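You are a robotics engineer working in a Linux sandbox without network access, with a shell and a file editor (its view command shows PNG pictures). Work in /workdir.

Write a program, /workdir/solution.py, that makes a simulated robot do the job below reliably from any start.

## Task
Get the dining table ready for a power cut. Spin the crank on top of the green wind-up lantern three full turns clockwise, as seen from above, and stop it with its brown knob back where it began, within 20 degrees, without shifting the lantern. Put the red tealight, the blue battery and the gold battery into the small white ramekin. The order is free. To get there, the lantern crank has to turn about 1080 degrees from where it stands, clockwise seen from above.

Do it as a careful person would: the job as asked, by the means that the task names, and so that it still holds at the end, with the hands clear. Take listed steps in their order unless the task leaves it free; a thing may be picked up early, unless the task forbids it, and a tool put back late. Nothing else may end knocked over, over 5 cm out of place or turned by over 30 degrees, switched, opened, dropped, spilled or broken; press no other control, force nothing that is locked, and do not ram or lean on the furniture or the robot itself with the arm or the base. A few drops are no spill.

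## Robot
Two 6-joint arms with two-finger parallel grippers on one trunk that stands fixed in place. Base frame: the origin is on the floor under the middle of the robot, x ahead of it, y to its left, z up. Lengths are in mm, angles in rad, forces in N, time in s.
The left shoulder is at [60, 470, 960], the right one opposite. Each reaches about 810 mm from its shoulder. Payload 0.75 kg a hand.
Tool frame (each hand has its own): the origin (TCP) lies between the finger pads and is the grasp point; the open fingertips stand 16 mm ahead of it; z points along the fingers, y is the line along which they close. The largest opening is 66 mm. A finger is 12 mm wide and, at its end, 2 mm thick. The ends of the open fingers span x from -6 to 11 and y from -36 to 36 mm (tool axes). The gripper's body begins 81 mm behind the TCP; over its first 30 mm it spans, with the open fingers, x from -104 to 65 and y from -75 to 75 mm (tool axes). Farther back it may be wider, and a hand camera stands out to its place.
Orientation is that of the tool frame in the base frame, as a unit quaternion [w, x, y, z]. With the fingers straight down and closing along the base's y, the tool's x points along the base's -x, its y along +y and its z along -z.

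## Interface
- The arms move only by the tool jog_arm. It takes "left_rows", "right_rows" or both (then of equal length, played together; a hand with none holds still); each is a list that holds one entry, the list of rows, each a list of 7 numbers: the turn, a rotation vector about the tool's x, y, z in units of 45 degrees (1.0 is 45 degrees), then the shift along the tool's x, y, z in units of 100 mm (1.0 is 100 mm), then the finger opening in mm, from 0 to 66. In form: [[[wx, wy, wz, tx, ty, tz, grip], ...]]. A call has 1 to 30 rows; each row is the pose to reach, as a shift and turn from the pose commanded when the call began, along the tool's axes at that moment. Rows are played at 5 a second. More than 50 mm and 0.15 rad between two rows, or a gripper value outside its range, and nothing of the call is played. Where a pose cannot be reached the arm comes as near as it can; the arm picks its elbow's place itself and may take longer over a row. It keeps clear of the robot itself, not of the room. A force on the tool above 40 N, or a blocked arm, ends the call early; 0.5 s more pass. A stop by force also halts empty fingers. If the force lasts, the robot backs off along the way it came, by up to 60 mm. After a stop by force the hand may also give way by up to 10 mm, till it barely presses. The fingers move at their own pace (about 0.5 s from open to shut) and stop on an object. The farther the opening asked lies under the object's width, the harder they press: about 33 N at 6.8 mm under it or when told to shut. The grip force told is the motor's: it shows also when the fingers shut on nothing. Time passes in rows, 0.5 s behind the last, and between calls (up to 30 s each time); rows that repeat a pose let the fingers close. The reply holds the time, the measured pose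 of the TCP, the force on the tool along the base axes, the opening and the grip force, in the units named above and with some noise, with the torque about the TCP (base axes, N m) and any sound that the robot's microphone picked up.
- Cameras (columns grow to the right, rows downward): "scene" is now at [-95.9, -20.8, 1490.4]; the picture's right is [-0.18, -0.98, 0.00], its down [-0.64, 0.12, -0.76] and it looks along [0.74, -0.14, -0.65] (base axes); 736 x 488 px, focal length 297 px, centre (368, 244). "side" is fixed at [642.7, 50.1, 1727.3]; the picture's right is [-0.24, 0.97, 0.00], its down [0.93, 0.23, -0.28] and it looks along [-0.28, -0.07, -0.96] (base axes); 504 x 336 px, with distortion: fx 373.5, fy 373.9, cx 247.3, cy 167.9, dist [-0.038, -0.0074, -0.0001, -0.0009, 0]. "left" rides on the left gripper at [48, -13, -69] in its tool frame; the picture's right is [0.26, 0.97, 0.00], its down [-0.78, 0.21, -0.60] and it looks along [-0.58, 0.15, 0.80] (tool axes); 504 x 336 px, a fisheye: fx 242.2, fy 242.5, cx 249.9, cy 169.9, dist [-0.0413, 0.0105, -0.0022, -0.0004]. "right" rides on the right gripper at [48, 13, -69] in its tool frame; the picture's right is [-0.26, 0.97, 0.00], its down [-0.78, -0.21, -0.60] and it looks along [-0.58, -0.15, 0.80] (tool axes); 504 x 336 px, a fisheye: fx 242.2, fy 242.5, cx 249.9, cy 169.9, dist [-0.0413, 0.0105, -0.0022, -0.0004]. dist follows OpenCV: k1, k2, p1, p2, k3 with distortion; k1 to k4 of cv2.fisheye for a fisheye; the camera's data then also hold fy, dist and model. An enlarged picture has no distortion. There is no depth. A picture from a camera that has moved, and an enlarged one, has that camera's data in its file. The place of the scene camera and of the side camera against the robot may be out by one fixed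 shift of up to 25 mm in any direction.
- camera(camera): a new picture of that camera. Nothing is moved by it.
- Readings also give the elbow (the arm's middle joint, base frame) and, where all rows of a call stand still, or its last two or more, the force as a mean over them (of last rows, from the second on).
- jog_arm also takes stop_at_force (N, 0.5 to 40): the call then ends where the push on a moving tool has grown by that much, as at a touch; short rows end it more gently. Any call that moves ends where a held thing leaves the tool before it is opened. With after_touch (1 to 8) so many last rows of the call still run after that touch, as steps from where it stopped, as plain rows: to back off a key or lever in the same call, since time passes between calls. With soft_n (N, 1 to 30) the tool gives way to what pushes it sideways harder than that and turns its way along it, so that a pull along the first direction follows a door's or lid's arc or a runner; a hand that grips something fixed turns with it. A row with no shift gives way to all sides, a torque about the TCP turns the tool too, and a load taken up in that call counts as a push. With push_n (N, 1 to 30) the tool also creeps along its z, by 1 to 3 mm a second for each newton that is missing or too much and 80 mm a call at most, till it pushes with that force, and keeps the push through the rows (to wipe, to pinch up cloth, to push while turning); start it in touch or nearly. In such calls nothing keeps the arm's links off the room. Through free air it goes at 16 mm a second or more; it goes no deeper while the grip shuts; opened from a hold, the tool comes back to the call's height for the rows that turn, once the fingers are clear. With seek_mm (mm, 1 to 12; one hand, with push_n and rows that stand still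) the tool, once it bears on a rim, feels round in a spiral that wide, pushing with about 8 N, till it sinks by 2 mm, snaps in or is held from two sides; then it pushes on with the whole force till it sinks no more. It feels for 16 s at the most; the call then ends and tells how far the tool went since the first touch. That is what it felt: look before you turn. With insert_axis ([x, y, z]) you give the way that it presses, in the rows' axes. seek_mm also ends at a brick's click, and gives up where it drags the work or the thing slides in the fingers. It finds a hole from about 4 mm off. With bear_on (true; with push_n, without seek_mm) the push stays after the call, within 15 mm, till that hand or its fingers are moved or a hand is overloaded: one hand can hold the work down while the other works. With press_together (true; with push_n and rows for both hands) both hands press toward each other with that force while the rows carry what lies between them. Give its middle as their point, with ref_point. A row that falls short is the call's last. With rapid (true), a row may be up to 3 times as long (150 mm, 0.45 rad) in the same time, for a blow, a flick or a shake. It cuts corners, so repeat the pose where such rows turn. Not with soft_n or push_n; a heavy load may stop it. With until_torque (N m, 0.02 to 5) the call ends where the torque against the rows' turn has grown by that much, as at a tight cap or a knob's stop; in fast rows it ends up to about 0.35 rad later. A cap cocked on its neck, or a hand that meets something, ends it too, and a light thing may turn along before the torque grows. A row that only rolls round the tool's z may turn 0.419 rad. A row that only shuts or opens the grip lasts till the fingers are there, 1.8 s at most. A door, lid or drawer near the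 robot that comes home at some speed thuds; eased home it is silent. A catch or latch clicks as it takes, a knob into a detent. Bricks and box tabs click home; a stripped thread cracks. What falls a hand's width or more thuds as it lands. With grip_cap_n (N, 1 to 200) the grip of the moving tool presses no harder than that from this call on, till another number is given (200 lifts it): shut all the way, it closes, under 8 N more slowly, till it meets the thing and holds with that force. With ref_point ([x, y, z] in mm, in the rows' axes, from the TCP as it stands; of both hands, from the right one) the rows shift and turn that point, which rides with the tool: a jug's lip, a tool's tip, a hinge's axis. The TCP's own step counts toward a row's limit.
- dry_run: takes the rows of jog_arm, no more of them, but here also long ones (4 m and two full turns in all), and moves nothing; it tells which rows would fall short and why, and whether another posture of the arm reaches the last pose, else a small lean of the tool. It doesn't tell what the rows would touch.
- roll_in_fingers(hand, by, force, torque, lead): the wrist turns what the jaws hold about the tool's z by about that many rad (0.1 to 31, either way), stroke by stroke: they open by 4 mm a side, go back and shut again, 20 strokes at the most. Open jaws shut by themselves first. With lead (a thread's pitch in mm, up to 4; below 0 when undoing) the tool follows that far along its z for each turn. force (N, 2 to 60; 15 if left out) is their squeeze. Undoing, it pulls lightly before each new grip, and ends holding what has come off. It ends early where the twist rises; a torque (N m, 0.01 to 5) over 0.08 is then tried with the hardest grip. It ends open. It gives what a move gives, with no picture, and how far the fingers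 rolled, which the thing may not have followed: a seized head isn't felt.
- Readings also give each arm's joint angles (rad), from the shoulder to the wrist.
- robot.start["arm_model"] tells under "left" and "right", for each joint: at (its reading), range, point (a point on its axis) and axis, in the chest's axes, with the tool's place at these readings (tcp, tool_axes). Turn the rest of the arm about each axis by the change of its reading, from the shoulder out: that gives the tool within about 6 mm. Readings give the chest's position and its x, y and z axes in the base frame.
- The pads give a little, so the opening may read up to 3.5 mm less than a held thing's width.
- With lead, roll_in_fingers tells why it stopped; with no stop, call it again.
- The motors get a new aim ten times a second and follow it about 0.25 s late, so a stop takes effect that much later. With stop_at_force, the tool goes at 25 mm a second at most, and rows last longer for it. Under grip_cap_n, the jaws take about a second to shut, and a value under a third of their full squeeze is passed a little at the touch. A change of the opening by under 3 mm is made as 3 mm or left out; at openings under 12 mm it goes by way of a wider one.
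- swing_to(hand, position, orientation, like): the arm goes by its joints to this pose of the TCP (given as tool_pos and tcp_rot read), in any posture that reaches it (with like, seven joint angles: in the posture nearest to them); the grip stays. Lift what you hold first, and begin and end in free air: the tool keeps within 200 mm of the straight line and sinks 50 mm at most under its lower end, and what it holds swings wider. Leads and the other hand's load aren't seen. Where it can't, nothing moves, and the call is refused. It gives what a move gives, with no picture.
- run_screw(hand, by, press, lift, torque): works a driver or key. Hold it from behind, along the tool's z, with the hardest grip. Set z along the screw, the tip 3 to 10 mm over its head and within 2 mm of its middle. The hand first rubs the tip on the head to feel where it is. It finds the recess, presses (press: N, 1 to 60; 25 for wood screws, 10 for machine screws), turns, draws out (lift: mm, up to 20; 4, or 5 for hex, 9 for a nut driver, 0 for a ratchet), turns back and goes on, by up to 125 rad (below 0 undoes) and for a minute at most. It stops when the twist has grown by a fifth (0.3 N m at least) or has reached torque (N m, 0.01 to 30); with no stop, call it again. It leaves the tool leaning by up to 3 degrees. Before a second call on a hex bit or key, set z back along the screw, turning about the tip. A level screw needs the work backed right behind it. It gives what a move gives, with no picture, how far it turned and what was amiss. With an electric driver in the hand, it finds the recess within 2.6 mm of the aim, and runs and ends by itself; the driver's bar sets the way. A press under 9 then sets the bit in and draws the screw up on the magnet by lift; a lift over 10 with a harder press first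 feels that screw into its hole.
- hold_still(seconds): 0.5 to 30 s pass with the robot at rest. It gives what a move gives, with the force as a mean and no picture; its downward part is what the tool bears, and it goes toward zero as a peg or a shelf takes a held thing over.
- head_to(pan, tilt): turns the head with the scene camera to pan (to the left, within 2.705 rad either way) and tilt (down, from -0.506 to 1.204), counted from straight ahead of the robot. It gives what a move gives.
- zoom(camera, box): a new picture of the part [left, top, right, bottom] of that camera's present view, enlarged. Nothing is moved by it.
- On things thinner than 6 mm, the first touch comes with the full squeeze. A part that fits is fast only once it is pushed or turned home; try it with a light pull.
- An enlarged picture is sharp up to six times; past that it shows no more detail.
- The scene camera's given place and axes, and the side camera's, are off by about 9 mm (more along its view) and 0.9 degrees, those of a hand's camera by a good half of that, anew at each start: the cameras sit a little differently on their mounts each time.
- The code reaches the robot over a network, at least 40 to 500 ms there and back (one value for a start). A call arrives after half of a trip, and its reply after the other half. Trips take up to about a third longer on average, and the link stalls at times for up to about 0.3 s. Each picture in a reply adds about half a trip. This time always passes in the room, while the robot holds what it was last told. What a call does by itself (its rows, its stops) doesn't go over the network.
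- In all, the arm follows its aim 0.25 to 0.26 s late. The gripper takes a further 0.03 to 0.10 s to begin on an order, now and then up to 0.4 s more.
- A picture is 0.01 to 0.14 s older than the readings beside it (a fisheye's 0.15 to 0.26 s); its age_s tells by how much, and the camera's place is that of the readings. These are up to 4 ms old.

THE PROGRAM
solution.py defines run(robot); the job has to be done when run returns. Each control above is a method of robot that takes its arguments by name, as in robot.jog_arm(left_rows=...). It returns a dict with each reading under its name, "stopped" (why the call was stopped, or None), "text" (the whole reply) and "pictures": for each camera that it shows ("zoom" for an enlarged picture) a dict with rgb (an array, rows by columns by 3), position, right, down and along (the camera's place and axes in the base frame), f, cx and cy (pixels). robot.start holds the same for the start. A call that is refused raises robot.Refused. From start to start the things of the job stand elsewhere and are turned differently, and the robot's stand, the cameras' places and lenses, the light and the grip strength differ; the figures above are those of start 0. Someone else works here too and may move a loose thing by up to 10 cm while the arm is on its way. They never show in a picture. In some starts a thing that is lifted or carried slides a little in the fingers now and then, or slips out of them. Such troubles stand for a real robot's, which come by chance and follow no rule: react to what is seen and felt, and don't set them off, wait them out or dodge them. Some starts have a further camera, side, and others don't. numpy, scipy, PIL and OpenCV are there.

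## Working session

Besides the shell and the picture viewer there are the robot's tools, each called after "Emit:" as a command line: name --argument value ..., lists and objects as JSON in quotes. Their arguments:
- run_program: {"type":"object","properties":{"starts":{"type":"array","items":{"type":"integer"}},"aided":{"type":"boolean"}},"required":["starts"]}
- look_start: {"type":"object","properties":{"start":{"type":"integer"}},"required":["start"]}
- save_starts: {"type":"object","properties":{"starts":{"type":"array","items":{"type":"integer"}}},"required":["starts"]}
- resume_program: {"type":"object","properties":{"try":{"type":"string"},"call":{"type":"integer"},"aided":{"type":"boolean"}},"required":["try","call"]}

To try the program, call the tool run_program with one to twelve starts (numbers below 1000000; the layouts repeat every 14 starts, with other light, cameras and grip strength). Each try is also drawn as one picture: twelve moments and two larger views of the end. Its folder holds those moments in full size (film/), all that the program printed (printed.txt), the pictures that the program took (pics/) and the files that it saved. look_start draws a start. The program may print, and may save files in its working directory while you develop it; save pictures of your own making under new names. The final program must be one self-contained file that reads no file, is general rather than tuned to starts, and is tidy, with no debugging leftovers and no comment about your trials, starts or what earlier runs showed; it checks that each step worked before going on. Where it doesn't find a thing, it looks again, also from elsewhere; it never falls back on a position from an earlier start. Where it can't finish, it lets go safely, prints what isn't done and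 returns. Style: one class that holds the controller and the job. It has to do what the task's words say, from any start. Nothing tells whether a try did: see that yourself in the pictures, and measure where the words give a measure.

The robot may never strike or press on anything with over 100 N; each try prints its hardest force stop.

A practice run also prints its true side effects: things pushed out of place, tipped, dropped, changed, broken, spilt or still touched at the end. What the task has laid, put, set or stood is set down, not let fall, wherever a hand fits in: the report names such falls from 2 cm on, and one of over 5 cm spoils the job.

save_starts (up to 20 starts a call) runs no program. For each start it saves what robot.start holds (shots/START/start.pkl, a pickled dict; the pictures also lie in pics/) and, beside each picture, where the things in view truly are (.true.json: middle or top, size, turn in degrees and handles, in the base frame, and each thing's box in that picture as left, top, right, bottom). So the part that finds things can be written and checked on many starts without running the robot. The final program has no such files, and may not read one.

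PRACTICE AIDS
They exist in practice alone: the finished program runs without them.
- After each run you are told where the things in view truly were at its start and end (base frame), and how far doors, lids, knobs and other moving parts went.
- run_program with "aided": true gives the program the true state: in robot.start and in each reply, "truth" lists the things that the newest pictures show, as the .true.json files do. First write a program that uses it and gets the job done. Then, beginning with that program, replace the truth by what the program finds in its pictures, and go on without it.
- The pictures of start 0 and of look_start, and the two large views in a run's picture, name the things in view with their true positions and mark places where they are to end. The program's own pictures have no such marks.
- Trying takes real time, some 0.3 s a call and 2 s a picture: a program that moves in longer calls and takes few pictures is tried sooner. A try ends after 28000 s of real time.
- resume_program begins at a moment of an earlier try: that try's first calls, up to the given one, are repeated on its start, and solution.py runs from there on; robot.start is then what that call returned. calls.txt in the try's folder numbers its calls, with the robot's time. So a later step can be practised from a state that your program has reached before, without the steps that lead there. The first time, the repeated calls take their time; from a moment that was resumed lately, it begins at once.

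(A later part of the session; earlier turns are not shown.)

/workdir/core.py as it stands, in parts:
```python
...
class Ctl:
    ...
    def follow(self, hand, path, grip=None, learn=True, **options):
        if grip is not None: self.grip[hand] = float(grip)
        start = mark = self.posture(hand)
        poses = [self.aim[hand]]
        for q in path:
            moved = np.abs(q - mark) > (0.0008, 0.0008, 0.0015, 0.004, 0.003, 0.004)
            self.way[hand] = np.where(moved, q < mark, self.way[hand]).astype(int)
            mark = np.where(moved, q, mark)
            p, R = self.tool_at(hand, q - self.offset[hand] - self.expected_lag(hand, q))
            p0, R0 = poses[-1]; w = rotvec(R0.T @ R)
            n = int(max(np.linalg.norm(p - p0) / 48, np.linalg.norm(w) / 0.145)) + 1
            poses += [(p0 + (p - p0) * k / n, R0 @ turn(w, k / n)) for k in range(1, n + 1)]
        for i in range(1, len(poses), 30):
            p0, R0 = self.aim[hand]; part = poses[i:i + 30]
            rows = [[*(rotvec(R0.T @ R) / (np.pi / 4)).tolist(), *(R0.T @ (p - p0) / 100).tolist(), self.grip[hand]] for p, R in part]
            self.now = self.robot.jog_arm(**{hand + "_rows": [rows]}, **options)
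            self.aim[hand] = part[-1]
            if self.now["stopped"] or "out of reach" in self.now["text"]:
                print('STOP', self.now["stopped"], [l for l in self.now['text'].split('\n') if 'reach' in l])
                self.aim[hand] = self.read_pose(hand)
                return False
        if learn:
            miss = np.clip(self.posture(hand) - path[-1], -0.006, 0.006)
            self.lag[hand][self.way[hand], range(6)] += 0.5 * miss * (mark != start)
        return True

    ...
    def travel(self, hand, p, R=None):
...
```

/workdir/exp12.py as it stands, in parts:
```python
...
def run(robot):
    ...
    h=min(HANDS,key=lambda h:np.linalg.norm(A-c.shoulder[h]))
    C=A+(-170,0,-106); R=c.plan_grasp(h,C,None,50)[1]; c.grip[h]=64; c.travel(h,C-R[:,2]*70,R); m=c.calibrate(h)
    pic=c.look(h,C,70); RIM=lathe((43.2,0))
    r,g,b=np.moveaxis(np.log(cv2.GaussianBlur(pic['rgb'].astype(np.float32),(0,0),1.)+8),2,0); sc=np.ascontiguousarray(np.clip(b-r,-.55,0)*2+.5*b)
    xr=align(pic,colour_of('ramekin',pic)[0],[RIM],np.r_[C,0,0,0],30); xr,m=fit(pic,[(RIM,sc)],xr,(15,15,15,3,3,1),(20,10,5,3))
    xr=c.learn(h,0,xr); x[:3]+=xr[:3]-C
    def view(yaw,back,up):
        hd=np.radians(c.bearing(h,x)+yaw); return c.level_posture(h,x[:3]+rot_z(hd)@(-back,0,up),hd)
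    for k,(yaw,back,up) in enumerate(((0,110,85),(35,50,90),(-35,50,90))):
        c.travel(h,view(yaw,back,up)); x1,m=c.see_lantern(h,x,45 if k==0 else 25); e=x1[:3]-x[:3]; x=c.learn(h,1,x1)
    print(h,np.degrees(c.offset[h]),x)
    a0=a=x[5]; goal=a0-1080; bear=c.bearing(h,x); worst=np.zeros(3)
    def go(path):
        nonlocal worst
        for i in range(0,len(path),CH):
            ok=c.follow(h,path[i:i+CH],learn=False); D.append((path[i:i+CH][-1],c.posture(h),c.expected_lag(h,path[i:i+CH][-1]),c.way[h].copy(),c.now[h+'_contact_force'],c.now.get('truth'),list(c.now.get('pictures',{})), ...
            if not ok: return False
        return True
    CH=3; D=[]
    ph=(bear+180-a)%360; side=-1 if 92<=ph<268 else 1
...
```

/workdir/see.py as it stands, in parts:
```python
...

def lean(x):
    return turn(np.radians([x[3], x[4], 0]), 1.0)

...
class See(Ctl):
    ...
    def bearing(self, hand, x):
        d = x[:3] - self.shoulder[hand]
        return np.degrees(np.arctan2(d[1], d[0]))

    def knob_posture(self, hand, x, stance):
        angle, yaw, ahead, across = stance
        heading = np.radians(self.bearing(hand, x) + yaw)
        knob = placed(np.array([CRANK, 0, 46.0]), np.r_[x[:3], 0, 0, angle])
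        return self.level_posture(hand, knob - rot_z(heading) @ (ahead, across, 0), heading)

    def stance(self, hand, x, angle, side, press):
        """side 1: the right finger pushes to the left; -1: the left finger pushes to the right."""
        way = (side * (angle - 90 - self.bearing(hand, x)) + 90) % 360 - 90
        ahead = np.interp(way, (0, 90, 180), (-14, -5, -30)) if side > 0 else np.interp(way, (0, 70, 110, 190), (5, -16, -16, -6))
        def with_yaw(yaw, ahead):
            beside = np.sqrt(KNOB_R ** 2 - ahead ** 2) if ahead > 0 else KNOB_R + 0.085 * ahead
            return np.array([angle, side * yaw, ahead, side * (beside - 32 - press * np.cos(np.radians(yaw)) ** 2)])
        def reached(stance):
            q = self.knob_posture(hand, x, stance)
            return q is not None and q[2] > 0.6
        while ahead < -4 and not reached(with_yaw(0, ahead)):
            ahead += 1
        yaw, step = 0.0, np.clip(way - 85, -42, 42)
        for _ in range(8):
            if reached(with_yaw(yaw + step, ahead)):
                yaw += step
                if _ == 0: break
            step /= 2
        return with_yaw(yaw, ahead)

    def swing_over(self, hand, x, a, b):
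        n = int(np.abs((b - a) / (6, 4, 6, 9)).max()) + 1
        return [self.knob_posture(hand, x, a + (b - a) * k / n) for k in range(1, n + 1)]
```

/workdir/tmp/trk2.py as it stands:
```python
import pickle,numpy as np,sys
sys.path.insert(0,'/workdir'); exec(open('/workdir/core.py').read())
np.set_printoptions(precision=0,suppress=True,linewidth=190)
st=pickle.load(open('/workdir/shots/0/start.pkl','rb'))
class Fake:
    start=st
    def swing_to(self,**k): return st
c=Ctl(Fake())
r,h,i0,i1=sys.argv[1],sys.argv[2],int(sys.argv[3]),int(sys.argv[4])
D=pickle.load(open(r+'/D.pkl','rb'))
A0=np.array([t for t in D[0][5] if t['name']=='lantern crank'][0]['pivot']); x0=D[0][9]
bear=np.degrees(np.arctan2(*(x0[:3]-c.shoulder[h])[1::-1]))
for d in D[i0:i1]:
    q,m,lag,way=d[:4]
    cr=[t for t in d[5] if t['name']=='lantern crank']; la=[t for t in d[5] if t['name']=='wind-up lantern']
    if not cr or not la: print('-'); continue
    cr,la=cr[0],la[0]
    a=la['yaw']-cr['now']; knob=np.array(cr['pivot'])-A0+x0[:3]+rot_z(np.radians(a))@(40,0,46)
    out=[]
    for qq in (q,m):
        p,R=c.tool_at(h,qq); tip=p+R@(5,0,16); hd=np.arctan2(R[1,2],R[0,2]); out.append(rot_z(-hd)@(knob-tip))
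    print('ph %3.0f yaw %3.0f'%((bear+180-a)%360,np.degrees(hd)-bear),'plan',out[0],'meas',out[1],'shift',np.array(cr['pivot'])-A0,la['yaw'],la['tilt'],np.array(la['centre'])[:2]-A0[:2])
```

Emit:
run_program --starts '[0,4]' --aided true

```text
start 0: the program ran to its end; ended at 212 s after 167 calls; force stops 0; side effects: none; picture: runs/019_start0/film.png
truly, at the start (base frame, mm): lantern crank middle [586.0, -107.0, 944.0], turned to 0.0 degrees (shut 0.0, open 360.0); tealight middle [647.0, 199.0, 767.0], turned 102.0 degrees; ramekin top [438.0, -85.0, 764.0], turned -135.0 degrees; rechargeable battery middle [531.0, -230.0, 767.0], turned 134.0 degrees; rechargeable battery middle [555.0, 153.0, 767.0], turned 115.0 degrees; ramekin middle [438.0, -85.0, 783.0], turned -135.0 degrees; wind-up lantern middle [608.0, -85.0, 835.0], turned -135.0 degrees
truly, at the end (base frame, mm): lantern crank middle [583.0, -109.0, 944.0], turned to 1075.7 degrees (shut 0.0, open 360.0); tealight middle [647.0, 199.0, 767.0], turned 102.0 degrees; ramekin top [438.0, -85.0, 764.0], turned -135.0 degrees; rechargeable battery middle [531.0, -230.0, 767.0], turned 134.0 degrees; rechargeable battery middle [555.0, 153.0, 767.0], turned 115.0 degrees
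truly, parts that move: lantern crank turns from 0 (shut) to 360 (open) degrees: 0 at the start, 0 to 1075.7 on the way, 1075.7 at the end; wallet flap turns from 0 (shut) to 175 (open) degrees: -0 at the start, -0 to -0 on the way, -0 at the end; salt mill top turns from 0 (shut) to 360 (open) degrees: 0 at the start, 0 to 0 on the way, 0 at the end
right [ 0.   0.1 -0.   2.2  1.6  0.6] [ 597.3  -73.8  906.4    0.     0.  -133.4]
110 seen 121 true 119d[0,0,0] dx[-0.6  0.2 -0.4] q[ 9  2  8  5  8 10] e[1.8 3.6 2.3] yaw 17,-42
288 seen 282 true 278d[0,-2,0] dx[2.2 0.5 2.1] q[ 8  4  5  6  8 10] e[4.2 4.5 1.8] yaw 42,-42
470 seen 486 true 481d[-1,-1,0] dx[-1.6 -0.7 -0.4] q[10  1  9  5  8 10] e[3.5 3.7 2.2] yaw 42,-42
648 seen 638 true 630d[-1,-3,0] dx[ 0.3 -0.9  0.9] q[ 8  4  5  6  8 10] e[5.8 3.1 2.3] yaw 42,-42
830 seen 847 true 838d[-1,-2,0] dx[-2.6 -2.7 -0.6] q[10  1  9  5  8 10] e[3.8 3.5 2.3] yaw 42,-42
1008 seen 999 true 989d[-2,-4,0] dx[ 1.1 -0.9  1.6] q[ 8  4  5  6  8 10] e[3.6 3.  2. ] yaw 42,-42
1080 seen 1086 true 1076d[-2,-4,0] dx[-0.4 -1.   1.9] q[ 9  4  6  9  8 10] e[4.4 1.8 2.1] yaw 42,15

start 4: the program ran to its end; ended at 206 s after 151 calls; force stops 0; side effects: none; picture: runs/019_start4/film.png
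truly, at the start (base frame, mm): lantern crank middle [622.0, -1.0, 944.0], turned to 0.0 degrees (shut 0.0, open 360.0); tealight middle [552.0, 134.0, 767.0], turned 58.0 degrees; ramekin top [474.0, 21.0, 764.0], turned -135.0 degrees; rechargeable battery middle [538.0, -98.0, 767.0], turned -96.0 degrees; rechargeable battery middle [595.0, 263.0, 767.0], turned 80.0 degrees; ramekin middle [474.0, 21.0, 783.0], turned -135.0 degrees; wind-up lantern middle [643.0, 21.0, 835.0], turned -135.0 degrees
truly, at the end (base frame, mm): lantern crank middle [618.0, 2.0, 944.0], turned to 1083.5 degrees (shut 0.0, open 360.0); tealight middle [552.0, 134.0, 767.0], turned 58.0 degrees; ramekin top [474.0, 21.0, 764.0], turned -135.0 degrees; rechargeable battery middle [538.0, -98.0, 767.0], turned -96.0 degrees; rechargeable battery middle [595.0, 263.0, 767.0], turned 80.0 degrees
truly, parts that move: lantern crank turns from 0 (shut) to 360 (open) degrees: 0 at the start, 0 to 1083.5 on the way, 1083.5 at the end; wallet flap turns from 0 (shut) to 175 (open) degrees: -0 at the start, -0 to -0 on the way, -0 at the end; salt mill top turns from 0 (shut) to 360 (open) degrees: 0 at the start, 0 to 0 on the way, 0 at the end
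left [-0.  -0.1  0.4  1.5  1.5 -0.3] [ 642.6   29.5  907.6    0.     0.  -134.8]
182 seen 172 true 171d[1,0,0] dx[-0.5 -0.2 -0.7] q[ 9  4  4  5  9 10] e[6.1 4.7 2.1] yaw 37,-21
360 seen 374 true 374d[0,0,0] dx[ 1.  -1.1  1.7] q[ 8  4  4  4  9 10] e[5.6 2.4 2. ] yaw 36,-42
542 seen 533 true 531d[1,0,0] dx[-0.5 -0.3  1.2] q[ 9  4  5  5  8 10] e[4.5 3.2 3.3] yaw 42,-21
720 seen 728 true 727d[0,0,0] dx[-0.  -0.1  1.2] q[ 8  4  4  4 10 10] e[8.5 3.4 2.2] yaw 36,-42
902 seen 886 true 883d[0,0,0] dx[-0.6  0.3  0.6] q[ 9  4  4  5  9 10] e[3.7 4.  3.8] yaw 40,-21
1080 seen 1087 true 1084d[-1,0,0] dx[-0.  -1.1  1.9] q[ 8  4  4  4 10 10] e[12.4  5.4  2.5] yaw 38,-42
```

```bash
cd /workdir && python3 tmp/trk2.py runs/019_start0 right 8 85 | sed 's/  */ /g; s/\.//g'
```

```text
ph 110 yaw -42 plan [ -8 -20 1] meas [-10 -19 3] shift [0 0 1] -1350 0 [0 0]
ph 110 yaw -42 plan [ -7 -20 1] meas [ -9 -18 2] shift [0 0 1] -1350 0 [0 0]
ph 110 yaw -39 plan [-7 -9 0] meas [-6 -9 1] shift [0 0 0] -1350 0 [0 0]
ph 110 yaw -27 plan [-4 -7 -0] meas [-3 -6 1] shift [0 0 0] -1350 0 [0 0]
ph 110 yaw -16 plan [-2 -5 -0] meas [-2 -4 2] shift [0 0 0] -1350 0 [0 0]
ph 110 yaw -4 plan [ 0 -3 0] meas [ 0 -3 1] shift [0 0 0] -1350 0 [0 0]
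ph 110 yaw -1 plan [ 1 -2 0] meas [ 1 -1 1] shift [0 0 0] -1350 0 [0 0]
ph 110 yaw 11 plan [2 1 0] meas [3 1 0] shift [0 0 0] -1350 0 [0 0]
ph 110 yaw 22 plan [3 4 0] meas [4 5 2] shift [0 0 0] -1350 0 [0 0]
ph 110 yaw 34 plan [ 3 8 -0] meas [5 8 3] shift [0 0 0] -1350 0 [0 0]
ph 110 yaw 42 plan [-0 21 0] meas [ 0 20 2] shift [0 0 0] -1350 0 [0 0]
ph 127 yaw 42 plan [-6 22 0] meas [-5 22 2] shift [0 0 0] -1350 0 [0 0]
ph 145 yaw 31 plan [-11 23 0] meas [-11 22 2] shift [0 0 0] -1350 0 [0 0]
ph 160 yaw 14 plan [-16 26 0] meas [-16 24 2] shift [0 0 0] -1350 0 [0 0]
ph 176 yaw -3 plan [-16 27 1] meas [-16 24 5] shift [0 0 1] -1350 0 [0 0]
ph 191 yaw -21 plan [-16 28 1] meas [-15 24 2] shift [0 0 1] -1360 0 [0 0]
ph 209 yaw -39 plan [-14 26 0] meas [-13 24 1] shift [ 0 -1 0] -1360 0 [ 0 -1]
ph 229 yaw -42 plan [-11 24 -0] meas [-11 24 4] shift [ 0 -1 0] -1370 0 [ 0 -1]
ph 247 yaw -42 plan [-9 22 -0] meas [-8 23 4] shift [ 0 -2 0] -1370 0 [ 0 -2]
ph 262 yaw -42 plan [-5 23 -0] meas [-5 22 3] shift [ 0 -2 0] -1370 0 [ 0 -2]
ph 271 yaw -42 plan [-2 24 0] meas [-1 22 3] shift [ 0 -2 0] -1370 0 [ 0 -2]
ph 271 yaw -42 plan [-2 23 1] meas [-1 23 3] shift [ 0 -2 1] -1370 0 [ 0 -2]
ph 271 yaw -39 plan [-2 12 0] meas [-2 11 2] shift [ 0 -2 0] -1370 0 [ 0 -2]
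ph 271 yaw -27 plan [-2 8 0] meas [-3 9 2] shift [ 0 -2 0] -1370 0 [ 0 -2]
ph 271 yaw -16 plan [-2 3 -0] meas [-3 4 1] shift [ 0 -2 0] -1370 0 [ 0 -2]
ph 271 yaw -4 plan [-2 -1 -0] meas [-3 -1 4] shift [ 0 -2 0] -1370 0 [ 0 -2]
ph 271 yaw -0 plan [-2 -2 -0] meas [-1 -2 4] shift [ 0 -2 0] -1370 0 [ 0 -2]
ph 271 yaw 11 plan [-13 -6 0] meas [-12 -7 0] shift [ 0 -2 0] -1370 0 [ 0 -2]
ph 271 yaw 23 plan [-22 -10 -0] meas [-21 -10 1] shift [ 0 -2 0] -1370 0 [ 0 -2]
ph 271 yaw 34 plan [-31 -13 -0] meas [-30 -13 1] shift [ 0 -2 0] -1370 0 [ 0 -2]
ph 271 yaw 42 plan [-33 -24 -0] meas [-32 -23 4] shift [ 0 -2 0] -1370 0 [ 0 -2]
ph 290 yaw 42 plan [-28 -23 1] meas [-27 -22 4] shift [ 0 -2 1] -1370 0 [ 0 -2]
ph 306 yaw 42 plan [-23 -23 1] meas [-22 -22 5] shift [ 0 -2 1] -1370 0 [ 0 -2]
ph 324 yaw 41 plan [-18 -23 -0] meas [-17 -22 3] shift [ 0 -2 0] -1370 0 [ 0 -2]
ph 347 yaw 24 plan [-12 -21 1] meas [-12 -20 4] shift [ 0 -2 1] -1370 0 [ 0 -2]
ph 6 yaw 6 plan [ -7 -21 -0] meas [ -8 -19 2] shift [ 0 -2 0] -1370 0 [ 0 -2]
ph 24 yaw -12 plan [ -8 -21 -0] meas [ -8 -18 -3] shift [ 0 -2 0] -1370 0 [ 0 -2]
ph 41 yaw -30 plan [ -9 -21 0] meas [ -9 -19 -0] shift [ 0 -2 0] -1370 0 [ 0 -2]
ph 60 yaw -42 plan [-10 -20 1] meas [-10 -18 3] shift [ 0 -2 1] -1370 0 [ 0 -2]
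ph 79 yaw -42 plan [ -9 -20 1] meas [ -9 -19 2] shift [ 0 -2 1] -1370 0 [ 0 -2]
ph 101 yaw -42 plan [ -7 -20 1] meas [ -8 -18 2] shift [ 0 -2 1] -1370 0 [ 0 -2]
ph 113 yaw -42 plan [ -6 -22 1] meas [ -7 -18 2] shift [ 0 -2 1] -1380 0 [ 0 -2]
ph 115 yaw -42 plan [ -6 -21 1] meas [ -8 -18 2] shift [-1 -1 1] -1380 0 [-1 -1]
ph 116 yaw -38 plan [ -5 -10 0] meas [-5 -9 1] shift [-1 -1 0] -1390 0 [-1 -1]
ph 116 yaw -27 plan [-2 -8 -0] meas [-2 -7 1] shift [-1 -1 0] -1390 0 [-1 -1]
ph 116 yaw -16 plan [ 0 -6 -0] meas [-1 -5 2] shift [-1 -1 0] -1390 0 [-1 -1]
ph 116 yaw -4 plan [ 2 -4 0] meas [ 1 -4 4] shift [-1 -1 0] -1390 0 [-1 -1]
ph 116 yaw -0 plan [ 2 -3 0] meas [ 2 -4 3] shift [-1 -1 0] -1390 0 [-1 -1]
ph 116 yaw 11 plan [ 2 -1 0] meas [ 3 1 -0] shift [-1 -1 0] -1390 0 [-1 -1]
ph 116 yaw 22 plan [ 2 3 -0] meas [3 4 2] shift [-1 -1 0] -1390 0 [-1 -1]
ph 116 yaw 34 plan [ 1 8 -0] meas [2 8 1] shift [-1 -1 0] -1390 0 [-1 -1]
ph 116 yaw 42 plan [-3 22 0] meas [-1 22 0] shift [-1 -1 0] -1390 0 [-1 -1]
ph 132 yaw 42 plan [-9 23 0] meas [-8 22 2] shift [-1 -1 0] -1390 0 [-1 -1]
ph 149 yaw 26 plan [-14 25 0] meas [-13 22 2] shift [-1 -1 0] -1390 0 [-1 -1]
ph 164 yaw 9 plan [-18 27 0] meas [-17 24 3] shift [-1 -1 0] -1390 0 [-1 -1]
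ph 180 yaw -9 plan [-18 28 1] meas [-17 25 5] shift [-1 -1 1] -1390 0 [-1 -1]
ph 198 yaw -26 plan [-16 26 -0] meas [-15 24 -0] shift [ 0 -1 0] -1390 0 [ 0 -1]
ph 214 yaw -42 plan [-15 26 1] meas [-14 24 2] shift [-1 -1 1] -1390 0 [-1 -1]
ph 231 yaw -42 plan [-11 24 1] meas [-13 23 3] shift [-1 -3 1] -1400 0 [-1 -3]
ph 248 yaw -42 plan [-8 24 -0] meas [-8 23 2] shift [-1 -3 0] -1400 0 [-1 -3]
ph 263 yaw -42 plan [-3 24 -0] meas [-4 23 3] shift [-1 -3 0] -1400 0 [-1 -3]
ph 266 yaw -42 plan [-1 25 0] meas [ 0 24 2] shift [-1 -3 0] -1400 0 [-1 -3]
ph 266 yaw -38 plan [-0 13 0] meas [ 0 14 4] shift [-1 -3 0] -1400 0 [-1 -3]
ph 266 yaw -27 plan [-0 9 0] meas [-0 9 2] shift [-1 -3 0] -1400 0 [-1 -3]
ph 266 yaw -16 plan [-0 4 -0] meas [-1 4 3] shift [-1 -3 0] -1400 0 [-1 -3]
ph 266 yaw -4 plan [-0 -1 -0] meas [-1 -0 4] shift [-1 -3 0] -1400 0 [-1 -3]
ph 266 yaw -0 plan [-0 -2 -0] meas [ 1 -2 6] shift [-1 -3 0] -1400 0 [-1 -3]
ph 266 yaw 11 plan [-11 -7 0] meas [-11 -6 2] shift [-1 -3 0] -1400 0 [-1 -3]
ph 266 yaw 23 plan [-21 -11 -0] meas [-20 -10 1] shift [-1 -3 0] -1400 0 [-1 -3]
ph 266 yaw 34 plan [-31 -13 -0] meas [-29 -12 1] shift [-1 -3 0] -1400 0 [-1 -3]
ph 266 yaw 42 plan [-33 -24 -0] meas [-34 -22 4] shift [-1 -3 0] -1400 0 [-1 -3]
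ph 284 yaw 42 plan [-29 -23 1] meas [-29 -23 4] shift [-1 -3 1] -1400 0 [-1 -3]
ph 300 yaw 42 plan [-24 -24 1] meas [-24 -22 4] shift [-1 -3 1] -1400 0 [-1 -3]
ph 317 yaw 42 plan [-19 -24 1] meas [-18 -21 4] shift [-1 -3 1] -1400 0 [-1 -3]
ph 338 yaw 29 plan [-14 -23 1] meas [-15 -20 4] shift [-1 -3 1] -1400 0 [-1 -3]
ph 360 yaw 11 plan [ -9 -21 1] meas [-10 -18 4] shift [-1 -3 1] -1410 0 [-1 -3]
ph 18 yaw -7 plan [ -8 -22 -0] meas [ -8 -18 -1] shift [-1 -3 0] -1410 0 [-1 -3]
```

```bash
cd /workdir && python3 - <<'E'
s=open('exp12.py').read()
i=s.index("    a0=a=x[5]")
s=s[:i]+'''    a=x[5]; bear=c.bearing(h,x); x0=x.copy()
    def T():
        t=c.now['truth']; cr=[t for t in t if t['name']=='lantern crank'][0]; la=[t for t in t if t['name']=='wind-up lantern'][0]
        return np.r_[np.array(cr['pivot'])-A,la['yaw']+135,cr['now']]
    ph=(bear+180-a)%360; side=-1 if 92<=ph<268 else 1
    mid=np.array([a,0,-10,0])
    c.travel(h,c.knob_posture(h,x+(0,0,45,0,0,0),mid))
    c.follow(h,[c.knob_posture(h,x+(0,0,z,0,0,0),mid) for z in (36,27,18,9,0)],learn=False)
    for name,step,z0,z1 in (('fast',9,0,0),('slow',3,0,0),('down',5,10,-8),('low',5,-6,-6),('high',5,8,8)):
        t0=T(); out=[]
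        for k in range(6):
            t1=T()
            ph=(bear+180-a)%360; end=a-((100 if side>0 else 278)-ph)%360
            B=np.linspace(a+2,end,int((a+2-end)/step)+2); Z=np.linspace(z0,z1,len(B))
            S0=c.stance(h,x,a+8,side,-8); S=[c.stance(h,x,b,side,4) for b in B]
            back=c.stance(h,x,end,side,-14); mid2=np.array([end,0,-6,0]); dz=lambda z:x+(0,0,z,0,0,0)
            c.follow(h,c.swing_over(h,dz(z0),mid,S0)+[c.knob_posture(h,dz(z),s) for s,z in zip(S,Z)]+c.swing_over(h,dz(z1),S[-1],back)+c.swing_over(h,dz(z1),back,mid2),learn=False); mid=mid2
            t=T(); a=x0[5]+t[3]-t[4]; x[:2]=x0[:2]+t[:2]; side=-side; out.append(round(end-a))
        print(name,(T()-t0)[:4],out)
'''
open('exp13.py','w').write(s)
E
cat core.py see.py exp13.py > solution.py && python3 -m py_compile solution.py
```

```text
(no output)
```

Emit:
run_program --starts '[0,1,4]' --aided true

```text
start 0: the program ran to its end; ended at 342 s after 83 calls; force stops 0; side effects: none; picture: runs/020_start0/film.png
truly, at the start (base frame, mm): lantern crank middle [586.0, -107.0, 944.0], turned to 0.0 degrees (shut 0.0, open 360.0); tealight middle [647.0, 199.0, 767.0], turned 102.0 degrees; ramekin top [438.0, -85.0, 764.0], turned -135.0 degrees; rechargeable battery middle [531.0, -230.0, 767.0], turned 134.0 degrees; rechargeable battery middle [555.0, 153.0, 767.0], turned 115.0 degrees; ramekin middle [438.0, -85.0, 783.0], turned -135.0 degrees; wind-up lantern middle [608.0, -85.0, 835.0], turned -135.0 degrees
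truly, at the end (base frame, mm): lantern crank middle [600.0, -41.0, 944.0], turned to 1925.9 degrees (shut 0.0, open 360.0); tealight middle [647.0, 199.0, 767.0], turned 102.0 degrees; ramekin top [438.0, -85.0, 764.0], turned -135.0 degrees; rechargeable battery middle [531.0, -230.0, 767.0], turned 134.0 degrees; rechargeable battery middle [555.0, 153.0, 767.0], turned 115.0 degrees; wind-up lantern middle [594.0, -72.0, 835.0], turned -155.0 degrees; ramekin middle [438.0, -85.0, 783.0], turned -135.0 degrees; tealight middle [700.0, -205.0, 767.0], turned -135.0 degrees
truly, parts that move: lantern crank turns from 0 (shut) to 360 (open) degrees: 0 at the start, -66.9 to 2000.4 on the way, 1925.9 at the end; wallet flap turns from 0 (shut) to 175 (open) degrees: -0 at the start, -0 to -0 on the way, -0 at the end; salt mill top turns from 0 (shut) to 360 (open) degrees: 0 at the start, 0 to 0 on the way, 0 at the end
the arm can: row 25 (row 25: joint 6 at its end (1 is at the shoulder); short by 3.0 mm and 0.105 rad)']
STOP None ['right hand out of reach, approached as far as the arm can: row 2 (row 2: joint 6 at its end (1 is at the shoulder); short by 25.0 mm and 0.087 rad)']
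STOP None ['right hand out of reach, approached as far as the arm can: row 29 (row 29: joint 6 at its end (1 is at the shoulder); short by 3.0 mm and 0.105 rad)']
STOP None ['right hand out of reach, approached as far as the arm can: row 2 (row 2: joint 6 at its end (1 is at the shoulder); short by 24.0 mm and 0.105 rad)']
STOP None ['right hand out of reach, approached as far as the arm can: row 30 (row 30: joint 6 at its end (1 is at the shoulder); short by 3.0 mm and 0.105 rad)']
fast [-1. -1.  0.  0.] [-97, -276, -109, -286, -112, -292]
STOP None ['right hand out of reach, approached as far as the arm can: row 2 (row 2: joint 6 at its end (1 is at the shoulder); short by 24.0 mm and 0.105 rad)']
STOP None ['right hand out of reach, approached as far as the arm can: row 4 (row 4: joint 6 at its end (1 is at the shoulder); short by 4.0 mm and 0.105 rad)']
STOP None ['right hand out of reach, approached as far as the arm can: row 2 (row 2: joint 6 at its end (1 is at the shoulder); short by 29.0 mm and 0.122 rad)']
STOP None ['right hand out of reach, approached as far as the arm can: row 3 (row 3: joint 6 at its end (1 is at the shoulder); short by 3.0 mm and 0.122 rad)']
STOP None ['right hand out of reach, approached as far as the arm can: row 1 (row 1: joint 6 at its end (1 is at the shoulder); short by 10.0 mm and 0.052 rad)']
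STOP None ['right hand out of reach, approached as far as the arm can: row 6 (row 6: joint 6 at its end (1 is at the shoulder); short by 3.0 mm and 0.122 rad)']
slow [-6.  7.  0. 20.] [-114, -347, -170, -352, -173, -363]
STOP None ['right hand out of reach, approached as far as the arm can: row 2 (row 2: joint 6 at its end (1 is at the shoulder); short by 11.0 mm and 0.035 rad)']
down [-3. -1.  0. -7.] [-185, -12, 19, -19, 18, -24]
low [ -6.  -7.   0. -15.] [19, -24, 20, -24, 19, -25]
STOP None ['right hand out of reach, approached as far as the arm can: row 5 (row 5: joint 6 at its end (1 is at the shoulder); short by 2.0 mm and 0.122 rad)']
STOP None ["right hand out of reach, approached as far as the arm can: row 2 (row 2: the arm can't take that pose from this posture; short by 7.0 mm and 0.017 rad)"]
high [  2.  15.   0. -18.] [15, -83, -265, -125, -324, -142]

start 1: the program ran to its end; ended at 503 s after 108 calls; force stops 0; side effects: lantern was pushed out of place; picture: runs/020_start1/film.png
truly, at the start (base frame, mm): lantern crank middle [586.0, -36.0, 944.0], turned to 0.0 degrees (shut 0.0, open 360.0); tealight middle [648.0, 117.0, 767.0], turned 156.0 degrees; ramekin top [438.0, -14.0, 764.0], turned -135.0 degrees; rechargeable battery middle [534.0, -118.0, 767.0], turned -74.0 degrees; rechargeable battery middle [424.0, 67.0, 767.0], turned 54.0 degrees; ramekin middle [438.0, -14.0, 783.0], turned -135.0 degrees; wind-up lantern middle [608.0, -14.0, 835.0], turned -135.0 degrees
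truly, at the end (base frame, mm): lantern crank middle [606.0, -65.0, 944.0], turned to 4902.5 degrees (shut 0.0, open 360.0); tealight middle [648.0, 117.0, 767.0], turned 156.0 degrees; ramekin top [438.0, -14.0, 764.0], turned -135.0 degrees; rechargeable battery middle [534.0, -118.0, 767.0], turned -74.0 degrees; rechargeable battery middle [424.0, 67.0, 767.0], turned 54.0 degrees; wind-up lantern middle [586.0, -42.0, 835.0], turned 172.0 degrees; tealight middle [700.0, -134.0, 767.0], turned -135.0 degrees; ramekin middle [438.0, -14.0, 783.0], turned -135.0 degrees; wallet flap middle [1002.0, -19.0, 780.0], turned to -0.0 degrees (shut 0.0, open 175.0)
truly, parts that move: lantern crank turns from 0 (shut) to 360 (open) degrees: 0 at the start, 0 to 4902.5 on the way, 4902.5 at the end; wallet flap turns from 0 (shut) to 175 (open) degrees: -0 at the start, -0 to -0 on the way, -0 at the end; salt mill top turns from 0 (shut) to 360 (open) degrees: 0 at the start, 0 to 0 on the way, 0 at the end
right [ 0.   0.3 -0.2  0.7  1.1 -0.4] [ 602.3  -11.1  905.1    0.     0.  -133.9]
fast [  4.  -9.   0. -10.] [0, -6, 3, -4, 1, -7]
slow [  3. -13.   0. -14.] [-6, -8, -5, -11, -1, -11]
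down [ 1. -5.  0. -6.] [1, -1, -4, -3, -8, -7]
low [  0. -15.   0. -15.] [-6, -9, -5, -10, -1, -8]
high [-30.  14.   0. 352.] [2, -365, -214, -1, -1, -8]

start 4: the program ran to its end; ended at 484 s after 99 calls; force stops 0; side effects: none; picture: runs/020_start4/film.png
truly, at the start (base frame, mm): lantern crank middle [622.0, -1.0, 944.0], turned to 0.0 degrees (shut 0.0, open 360.0); tealight middle [552.0, 134.0, 767.0], turned 58.0 degrees; ramekin top [474.0, 21.0, 764.0], turned -135.0 degrees; rechargeable battery middle [538.0, -98.0, 767.0], turned -96.0 degrees; rechargeable battery middle [595.0, 263.0, 767.0], turned 80.0 degrees; ramekin middle [474.0, 21.0, 783.0], turned -135.0 degrees; wind-up lantern middle [643.0, 21.0, 835.0], turned -135.0 degrees
truly, at the end (base frame, mm): lantern crank middle [608.0, -2.0, 944.0], turned to 5389.4 degrees (shut 0.0, open 360.0); tealight middle [552.0, 134.0, 767.0], turned 58.0 degrees; ramekin top [474.0, 21.0, 764.0], turned -135.0 degrees; rechargeable battery middle [538.0, -98.0, 767.0], turned -96.0 degrees; rechargeable battery middle [595.0, 263.0, 767.0], turned 80.0 degrees; wind-up lantern middle [632.0, 18.0, 835.0], turned -150.0 degrees; ramekin middle [474.0, 21.0, 783.0], turned -135.0 degrees; tealight middle [735.0, -99.0, 767.0], turned -135.0 degrees
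truly, parts that move: lantern crank turns from 0 (shut) to 360 (open) degrees: 0 at the start, 0 to 5389.4 on the way, 5389.4 at the end; wallet flap turns from 0 (shut) to 175 (open) degrees: -0 at the start, -0 to -0 on the way, -0 at the end; salt mill top turns from 0 (shut) to 360 (open) degrees: 0 at the start, 0 to 0 on the way, 0 at the end
left [-0.  -0.2  0.6  1.5  1.3 -0.2] [ 641.6   29.3  908.7    0.     0.  -134.6]
fast [-1.  0.  0. -3.] [-9, 4, -12, 3, -7, 2]
slow [-1. -1.  0. -2.] [-13, 4, -11, 4, -14, 4]
down [-1.  0.  0. -2.] [-13, 3, -12, 3, -13, 5]
low [-6. -1.  0. -6.] [-7, 0, -8, -1, -14, -2]
high [-2. -1.  0. -2.] [-8, 2, -12, 1, -8, 4]
```

```bash
cd /workdir && head -c 1200 runs/020_start0/printed.txt; sed -n 12,34p runs/020_start0/calls.txt | tr '\n' ';'; python3 - <<'E'
import pickle,numpy as np
np.set_printoptions(precision=1,suppress=True,linewidth=170)
for r in ('019_start0','019_start4'):
    L=pickle.load(open(f'runs/{r}/log.pkl','rb'))
    for l in L:
        if l['q'] is not None: print(np.degrees(l['q']))
    D=pickle.load(open(f'runs/{r}/D.pkl','rb'))
    print([(round(np.degrees(d[0][4])),round(np.degrees(d[1][3]-d[0][3]))) for d in D if abs(d[0][4])<0.12])
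E
```

```text
right [ 0.  -0.1  0.2  2.3  1.7  0.4] [ 596.7  -73.7  907.     0.     0.  -133.6]
STOP None ["right hand out of reach, approached as far as the arm can: row 11 (row 11: the arm can't take that pose from this posture; short by 8.0 mm and 0.07 rad)"]
STOP None ['right hand out of reach, approached as far as the arm can: row 25 (row 25: joint 6 at its end (1 is at the shoulder); short by 3.0 mm and 0.105 rad)']
STOP None ['right hand out of reach, approached as far as the arm can: row 2 (row 2: joint 6 at its end (1 is at the shoulder); short by 25.0 mm and 0.087 rad)']
STOP None ['right hand out of reach, approached as far as the arm can: row 29 (row 29: joint 6 at its end (1 is at the shoulder); short by 3.0 mm and 0.105 rad)']
STOP None ['right hand out of reach, approached as far as the arm can: row 2 (row 2: joint 6 at its end (1 is at the shoulder); short by 24.0 mm and 0.105 rad)']
STOP None ['right hand out of reach, approached as far as the arm can: row 30 (row 30: joint 6 at its end (1 is at the shoulder); short by 3.0 mm and 0.105 rad)']
fast [-1. -1.  0.  0.] [-97, -276, -109, -286, -112, -292]
STOP None ['right hand out of reach, approached as far as the arm can: row 2 (r12 17.1 s zoom;13 23.9 s jog_arm;14 24.9 s jog_arm;15 26.0 s hold_still;16 26.1 s zoom;17 28.2 s jog_arm;18 29.4 s hold_still;19 29.4 s zoom;20 34.3 s jog_arm;21 35.4 s hold_still;22 35.5 s zoom;23 38.9 s jog_arm;24 40.5 s jog_arm;25 43.6 s jog_arm;26 49.4 s jog_arm;27 50.5 s jog_arm;28 57.4 s jog_arm;29 58.6 s jog_arm;30 65.8 s jog_arm;31 67.0 s jog_arm;32 74.6 s jog_arm;33 76.0 s jog_arm;34 77.3 s jog_arm;[45.6 54.  48.5  0.2 77.4 -4.6]
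[45.6 54.  48.4  0.2 77.4 -4.6]
[35.9 20.4 99.2 86.5 -1.6 91.7]
[18.5 43.4 72.4 88.1 48.1 68.6]
[ 54.5  43.1  73.   87.7 -51.5 110.6]
[41.2 45.2 71.3 86.5 -6.3 92.8]
[31.7 42.9 74.6 86.1  2.4 89. ]
[41.  45.5 70.8 87.9 -5.8 91.6]
[31.6 43.1 74.5 80.8  2.4 94.2]
[40.9 45.3 71.3 84.8 -5.8 94.6]
[31.4 42.6 75.  87.4  2.7 87.8]
[35.4 36.9 83.1 89.4 -1.1 87.4]
[(4, 4), (-4, -2), (-2, 2), (0, -4), (4, -3), (4, 6), (-4, -1), (0, -5), (4, -7), (-4, -2), (0, -1), (4, 0), (1, 1)]
[-47.3  60.3  37.3  -0.7  71.9   3.4]
[-47.3  60.3  37.3  -0.7  71.9   3.4]
[-37.   31.4  85.   87.   -1.3  92.2]
[-54.3  55.9  52.4  88.7  49.6  74.4]
[-20.8  55.2  52.6  88.3 -51.2 105.3]
[-33.   57.7  52.1  88.6  -5.3  91.3]
[-41.4  54.8  55.9  87.6   2.1  89.6]
[-33.1  57.8  51.9  85.9  -5.3  94.3]
[-41.6  55.1  56.2  86.8   2.5  90.2]
[-33.   58.1  51.4  89.6  -5.5  90.3]
[-41.4  55.   56.   87.5   2.4  89.2]
[(-3, 2), (-4, 0), (-1, -3), (4, -1), (-4, 6), (-4, -3), (6, -6), (-1, -1), (4, -1), (-4, 0), (-4, 2), (6, 2), (-1, 1), (4, -1)]
```

```bash
cd /workdir && sed -i 's/mid=np.array(\[a,0,-10,0\])/mid=np.array([a,15*side,-10,0])/; s/mid2=np.array(\[end,0,-6,0\])/mid2=np.array([end,12*side*(1 if side<0 else -1),-6,0])/; s/((0,110,85),/((15,110,85),/; s/CH=3;/CH=2;/' exp12.py && grep -n "mid" exp12.py | head -4 && cat core.py see.py exp12.py > solution.py && python3 -m py_compile solution.py
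```

```text
33:    mid=np.array([a,15*side,-10,0])
34:    up=c.knob_posture(h,x+(0,0,45,0,0,0),mid); c.travel(h,up)
35:    c.follow(h,[c.knob_posture(h,x+(0,0,z,0,0,0),mid) for z in (36,27,18,9,0)],learn=False)
39:        back=c.stance(h,x,end,side,-14); mid2=np.array([end,12*side*(1 if side<0 else -1),-6,0])
```

Emit:
run_program --starts '[1]' --aided true

```text
start 1: the program ran to its end; ended at 242 s after 218 calls; force stops 0; side effects: none; picture: runs/021_start1/film.png
truly, at the start (base frame, mm): lantern crank middle [586.0, -36.0, 944.0], turned to 0.0 degrees (shut 0.0, open 360.0); tealight middle [648.0, 117.0, 767.0], turned 156.0 degrees; ramekin top [438.0, -14.0, 764.0], turned -135.0 degrees; rechargeable battery middle [534.0, -118.0, 767.0], turned -74.0 degrees; rechargeable battery middle [424.0, 67.0, 767.0], turned 54.0 degrees; ramekin middle [438.0, -14.0, 783.0], turned -135.0 degrees; wind-up lantern middle [608.0, -14.0, 835.0], turned -135.0 degrees
truly, at the end (base frame, mm): lantern crank middle [584.0, -47.0, 944.0], turned to 1066.8 degrees (shut 0.0, open 360.0); tealight middle [648.0, 117.0, 767.0], turned 156.0 degrees; ramekin top [438.0, -14.0, 764.0], turned -135.0 degrees; rechargeable battery middle [534.0, -118.0, 767.0], turned -74.0 degrees; rechargeable battery middle [424.0, 67.0, 767.0], turned 54.0 degrees
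truly, parts that move: lantern crank turns from 0 (shut) to 360 (open) degrees: 0 at the start, 0 to 1066.8 on the way, 1066.8 at the end; wallet flap turns from 0 (shut) to 175 (open) degrees: -0 at the start, -0 to -0 on the way, -0 at the end; salt mill top turns from 0 (shut) to 360 (open) degrees: 0 at the start, 0 to 0 on the way, 0 at the end
right [ 0.   0.3 -0.2  0.7  0.9 -0.2] [ 602.7  -11.9  905.1    0.     0.  -134.2]
106 seen 102 true 104d[0,0,0] dx[ 0.8  0.9 -0.8] q[ 7  4  7  4  9 10] e[6.2 3.9 2.5] yaw 13,-29
284 seen 276 true 268d[2,-6,0] dx[ 0.7 -5.7 -0.4] q[ 8  4  6  6  5 10] e[4.9 4.8 1.4] yaw 41,-42
466 seen 476 true 470d[1,-4,0] dx[ 0.8 -1.  -0.9] q[ 7  4  8  5  8 10] e[7.8 4.1 2.8] yaw 42,-30
644 seen 634 true 621d[2,-9,0] dx[-0.2 -5.3 -0.4] q[8 4 6 6 7 9] e[8.6 4.6 2.7] yaw 38,-42
826 seen 841 true 827d[0,-8,0] dx[ 0.1 -1.4 -1.6] q[ 7  4  8  5  8 10] e[7.  3.6 3.4] yaw 42,-31
1004 seen 994 true 971d[1,-14,0] dx[-1.4 -5.8  0.4] q[8 4 6 6 6 9] e[7.7 4.8 1.8] yaw 37,-42
1080 seen 1090 true 1067d[1,-15,0] dx[-0.7 -5.1  0.8] q[ 9  5  6  9  7 10] e[4.5 2.1 1.1] yaw 42,11
```

```bash
cd /workdir && python3 tmp/trk2.py runs/021_start1 right 20 112 | sed 's/  */ /g; s/\.//g' | awk '{ if ($2!=last) print; last=$2 }' | cut -d' ' -f2-; python3 - <<'E'
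import pickle
D=pickle.load(open('/workdir/runs/021_start1/D.pkl','rb'))
E
```

```text
99 yaw 26 plan [ 5 9 -0] meas [ 6 10 3] shift [0 0 0] -1350 0 [0 0]
102 yaw 39 plan [ 2 22 -0] meas [ 2 23 -5] shift [0 0 0] -1350 0 [0 0]
112 yaw 36 plan [-3 23 -0] meas [-2 22 -3] shift [0 0 0] -1350 0 [0 0]
127 yaw 32 plan [-6 22 1] meas [-6 22 -1] shift [0 0 1] -1350 0 [0 0]
138 yaw 28 plan [-9 23 -0] meas [-10 21 0] shift [0 0 0] -1350 0 [0 0]
149 yaw 24 plan [-13 24 1] meas [-13 22 2] shift [0 0 1] -1350 0 [0 0]
159 yaw 16 plan [-17 25 1] meas [-17 23 2] shift [0 0 1] -1350 0 [0 0]
168 yaw 4 plan [-17 28 1] meas [-17 23 2] shift [0 0 1] -1350 0 [0 0]
180 yaw -8 plan [-17 26 1] meas [-15 21 5] shift [ 1 -1 1] -1360 0 [ 1 -1]
191 yaw -20 plan [-16 24 -0] meas [-15 21 2] shift [ 2 -3 0] -1380 0 [ 2 -3]
203 yaw -31 plan [-15 23 -0] meas [-13 21 2] shift [ 2 -3 0] -1390 0 [ 2 -3]
214 yaw -39 plan [-13 22 -0] meas [-13 22 2] shift [ 2 -4 0] -1400 0 [ 2 -4]
227 yaw -42 plan [-10 20 -0] meas [-9 20 5] shift [ 2 -5 0] -1400 0 [ 2 -5]
237 yaw -42 plan [-8 20 1] meas [-8 21 3] shift [ 2 -6 1] -1400 0 [ 2 -6]
249 yaw -42 plan [-6 19 1] meas [-5 21 3] shift [ 2 -6 1] -1400 0 [ 2 -6]
259 yaw -42 plan [-3 20 1] meas [-2 21 3] shift [ 2 -6 1] -1400 0 [ 2 -6]
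268 yaw -42 plan [ 1 21 -0] meas [ 1 21 1] shift [ 2 -6 0] -1400 0 [ 2 -6]
270 yaw 41 plan [-34 -26 -0] meas [-32 -23 -2] shift [ 2 -6 0] -1400 0 [ 2 -6]
283 yaw 41 plan [-32 -25 -0] meas [-29 -23 -1] shift [ 2 -6 0] -1400 0 [ 2 -6]
295 yaw 42 plan [-28 -24 -0] meas [-27 -23 0] shift [ 2 -6 0] -1400 0 [ 2 -6]
308 yaw 42 plan [-25 -23 -0] meas [-23 -22 0] shift [ 2 -6 0] -1400 0 [ 2 -6]
318 yaw 42 plan [-21 -24 -0] meas [-20 -22 1] shift [ 2 -6 0] -1400 0 [ 2 -6]
331 yaw 37 plan [-17 -24 1] meas [-16 -21 3] shift [ 2 -6 1] -1400 0 [ 2 -6]
347 yaw 24 plan [-13 -22 1] meas [-12 -20 5] shift [ 2 -6 1] -1410 0 [ 2 -6]
359 yaw 13 plan [ -9 -23 1] meas [ -9 -21 3] shift [ 2 -6 1] -1410 0 [ 2 -6]
12 yaw 1 plan [ -6 -23 1] meas [ -6 -20 3] shift [ 2 -6 1] -1410 0 [ 2 -6]
21 yaw -12 plan [ -7 -25 1] meas [ -6 -21 3] shift [ 2 -6 1] -1410 0 [ 2 -6]
33 yaw -23 plan [ -9 -25 -0] meas [ -9 -21 1] shift [ 1 -6 0] -1410 0 [ 1 -6]
47 yaw -35 plan [ -9 -23 -0] meas [ -7 -20 2] shift [ 1 -6 0] -1410 0 [ 1 -6]
57 yaw -42 plan [ -9 -24 -0] meas [ -9 -21 2] shift [ 1 -6 0] -1410 0 [ 1 -6]
72 yaw -40 plan [ -9 -22 -0] meas [ -7 -21 4] shift [ 1 -6 0] -1410 0 [ 1 -6]
85 yaw -37 plan [ -8 -23 1] meas [ -7 -21 5] shift [ 1 -6 1] -1410 0 [ 1 -6]
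101 yaw -33 plan [ -7 -24 1] meas [ -7 -21 3] shift [ 1 -6 1] -1410 0 [ 1 -6]
111 yaw -31 plan [ -7 -25 1] meas [ -7 -21 2] shift [ 1 -5 1] -1420 0 [ 1 -5]
112 yaw -30 plan [ -6 -24 1] meas [ -8 -20 -0] shift [ 1 -4 1] -1420 0 [ 1 -4]
113 yaw 36 plan [-4 23 -0] meas [-4 23 5] shift [ 1 -4 0] -1420 0 [ 1 -4]
123 yaw 32 plan [-8 25 1] meas [-8 21 3] shift [ 1 -4 1] -1420 0 [ 1 -4]
136 yaw 28 plan [-11 24 1] meas [-12 22 1] shift [ 1 -4 1] -1420 0 [ 1 -4]
148 yaw 24 plan [-14 25 1] meas [-15 22 -0] shift [ 1 -4 1] -1420 0 [ 1 -4]
159 yaw 15 plan [-18 26 -0] meas [-17 24 0] shift [ 1 -4 0] -1420 0 [ 1 -4]
167 yaw 3 plan [-18 28 1] meas [-18 23 1] shift [ 1 -5 1] -1420 0 [ 1 -5]
180 yaw -9 plan [-18 26 -0] meas [-17 22 3] shift [ 1 -5 0] -1430 0 [ 1 -5]
190 yaw -20 plan [-17 26 -0] meas [-15 23 2] shift [ 2 -6 0] -1440 0 [ 2 -6]
200 yaw -32 plan [-16 24 -0] meas [-14 22 2] shift [ 2 -8 0] -1450 0 [ 2 -8]
216 yaw -40 plan [-12 19 -0] meas [-10 21 9] shift [ 3 -9 0] -1460 0 [ 3 -9]
226 yaw -42 plan [-11 20 -0] meas [-10 21 2] shift [ 2 -9 0] -1470 0 [ 2 -9]
235 yaw -42 plan [-8 22 -0] meas [-6 21 0] shift [ 2 -9 0] -1470 0 [ 2 -9]
247 yaw -42 plan [-6 21 1] meas [-3 21 3] shift [ 2 -9 1] -1470 0 [ 2 -9]
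257 yaw -42 plan [-3 21 1] meas [-2 21 3] shift [ 2 -9 1] -1470 0 [ 2 -9]
268 yaw -42 plan [-0 21 -0] meas [ 0 21 -0] shift [ 2 -9 0] -1470 0 [ 2 -9]
271 yaw 41 plan [-36 -24 -0] meas [-33 -22 -6] shift [ 2 -9 0] -1470 0 [ 2 -9]
283 yaw 41 plan [-33 -23 -0] meas [-31 -22 -3] shift [ 2 -9 0] -1470 0 [ 2 -9]
297 yaw 42 plan [-30 -21 -0] meas [-28 -22 -1] shift [ 2 -9 0] -1470 0 [ 2 -9]
309 yaw 42 plan [-26 -20 -0] meas [-25 -21 1] shift [ 2 -9 0] -1470 0 [ 2 -9]
319 yaw 41 plan [-22 -21 1] meas [-21 -21 3] shift [ 2 -9 1] -1470 0 [ 2 -9]
```

```bash
cd /workdir && python3 - <<'E'
s=open('see.py').read()
s=s.replace("""        ahead = np.interp(way, (0, 90, 180), (-14, -5, -30)) if side > 0 else np.interp(way, (0, 70, 110, 190), (5, -16, -16, -6))
""","""        ways, yaws, aheads = STROKES[side]
        ahead = np.interp(way, ways, aheads)
""")
s=s.replace("yaw, step = 0.0, np.clip(way - 85, -42, 42)","yaw, step = 0.0, np.interp(way, ways, yaws)")
s=s.replace("def lean(x):","""STROKES = {1: ((-10, 32, 53, 137, 185), (-42, -42, -42, 42, 42), (-5, -3, -9, -21, -37)),
           -1: ((0, 38, 95, 115, 140, 167, 190), (-42, -42, 15, 15, 15, 42, 42), (5, -7, -16, -22, -18, -10, -5))}

def lean(x):""")
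open('see.py','w').write(s)
s=open('core.py').read()
s=s.replace("""        poses = [self.aim[hand]]
        for q in path:
""","""        poses, bent = [self.aim[hand]], [True]
        for q in [q for q in path[:-1] if abs(q[4]) > 0.04] + path[-1:]:
""")
s=s.replace("""for k in range(1, n + 1)]
        for i in range(1, len(poses), 30):
            p0, R0 = self.aim[hand]; part = poses[i:i + 30]
""","""for k in range(1, n + 1)]
            bent += [False] * (n - 1) + [abs(q[4]) > 0.15]
        poses, bent = poses[1:], bent[1:]
        while poses:
            n = len(poses) if len(poses) <= 30 else max(range(15, 31), key=lambda n: (bent[n - 1], n))
            p0, R0 = self.aim[hand]; part, poses, bent = poses[:n], poses[n:], bent[n:]
""")
open('core.py','w').write(s)
s=open('exp13.py').read()
s=s.replace("mid=np.array([a,0,-10,0])","mid=np.array([a,15*side,-10,0])").replace("mid2=np.array([end,0,-6,0])","mid2=np.array([end,-12,-6,0])").replace("((0,110,85),","((15,110,85),")
s=s.replace("(('fast',9,0,0),('slow',3,0,0),('down',5,10,-8),('low',5,-6,-6),('high',5,8,8))","(('flat',6,0,0),('down',6,5,-2))")
s=s.replace("(100 if side>0","(98 if side>0")
s=s.replace("out.append(round(end-a))","out.append((round(end-a),*(t-t1)[[0,1,3]].astype(int).tolist()))").replace("[:4],out)","[:4],str(out).replace(' ',''))")
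open('exp13.py','w').write(s)
E
cat core.py see.py exp13.py > solution.py && python3 -m py_compile solution.py
```

```text
(no output)
```

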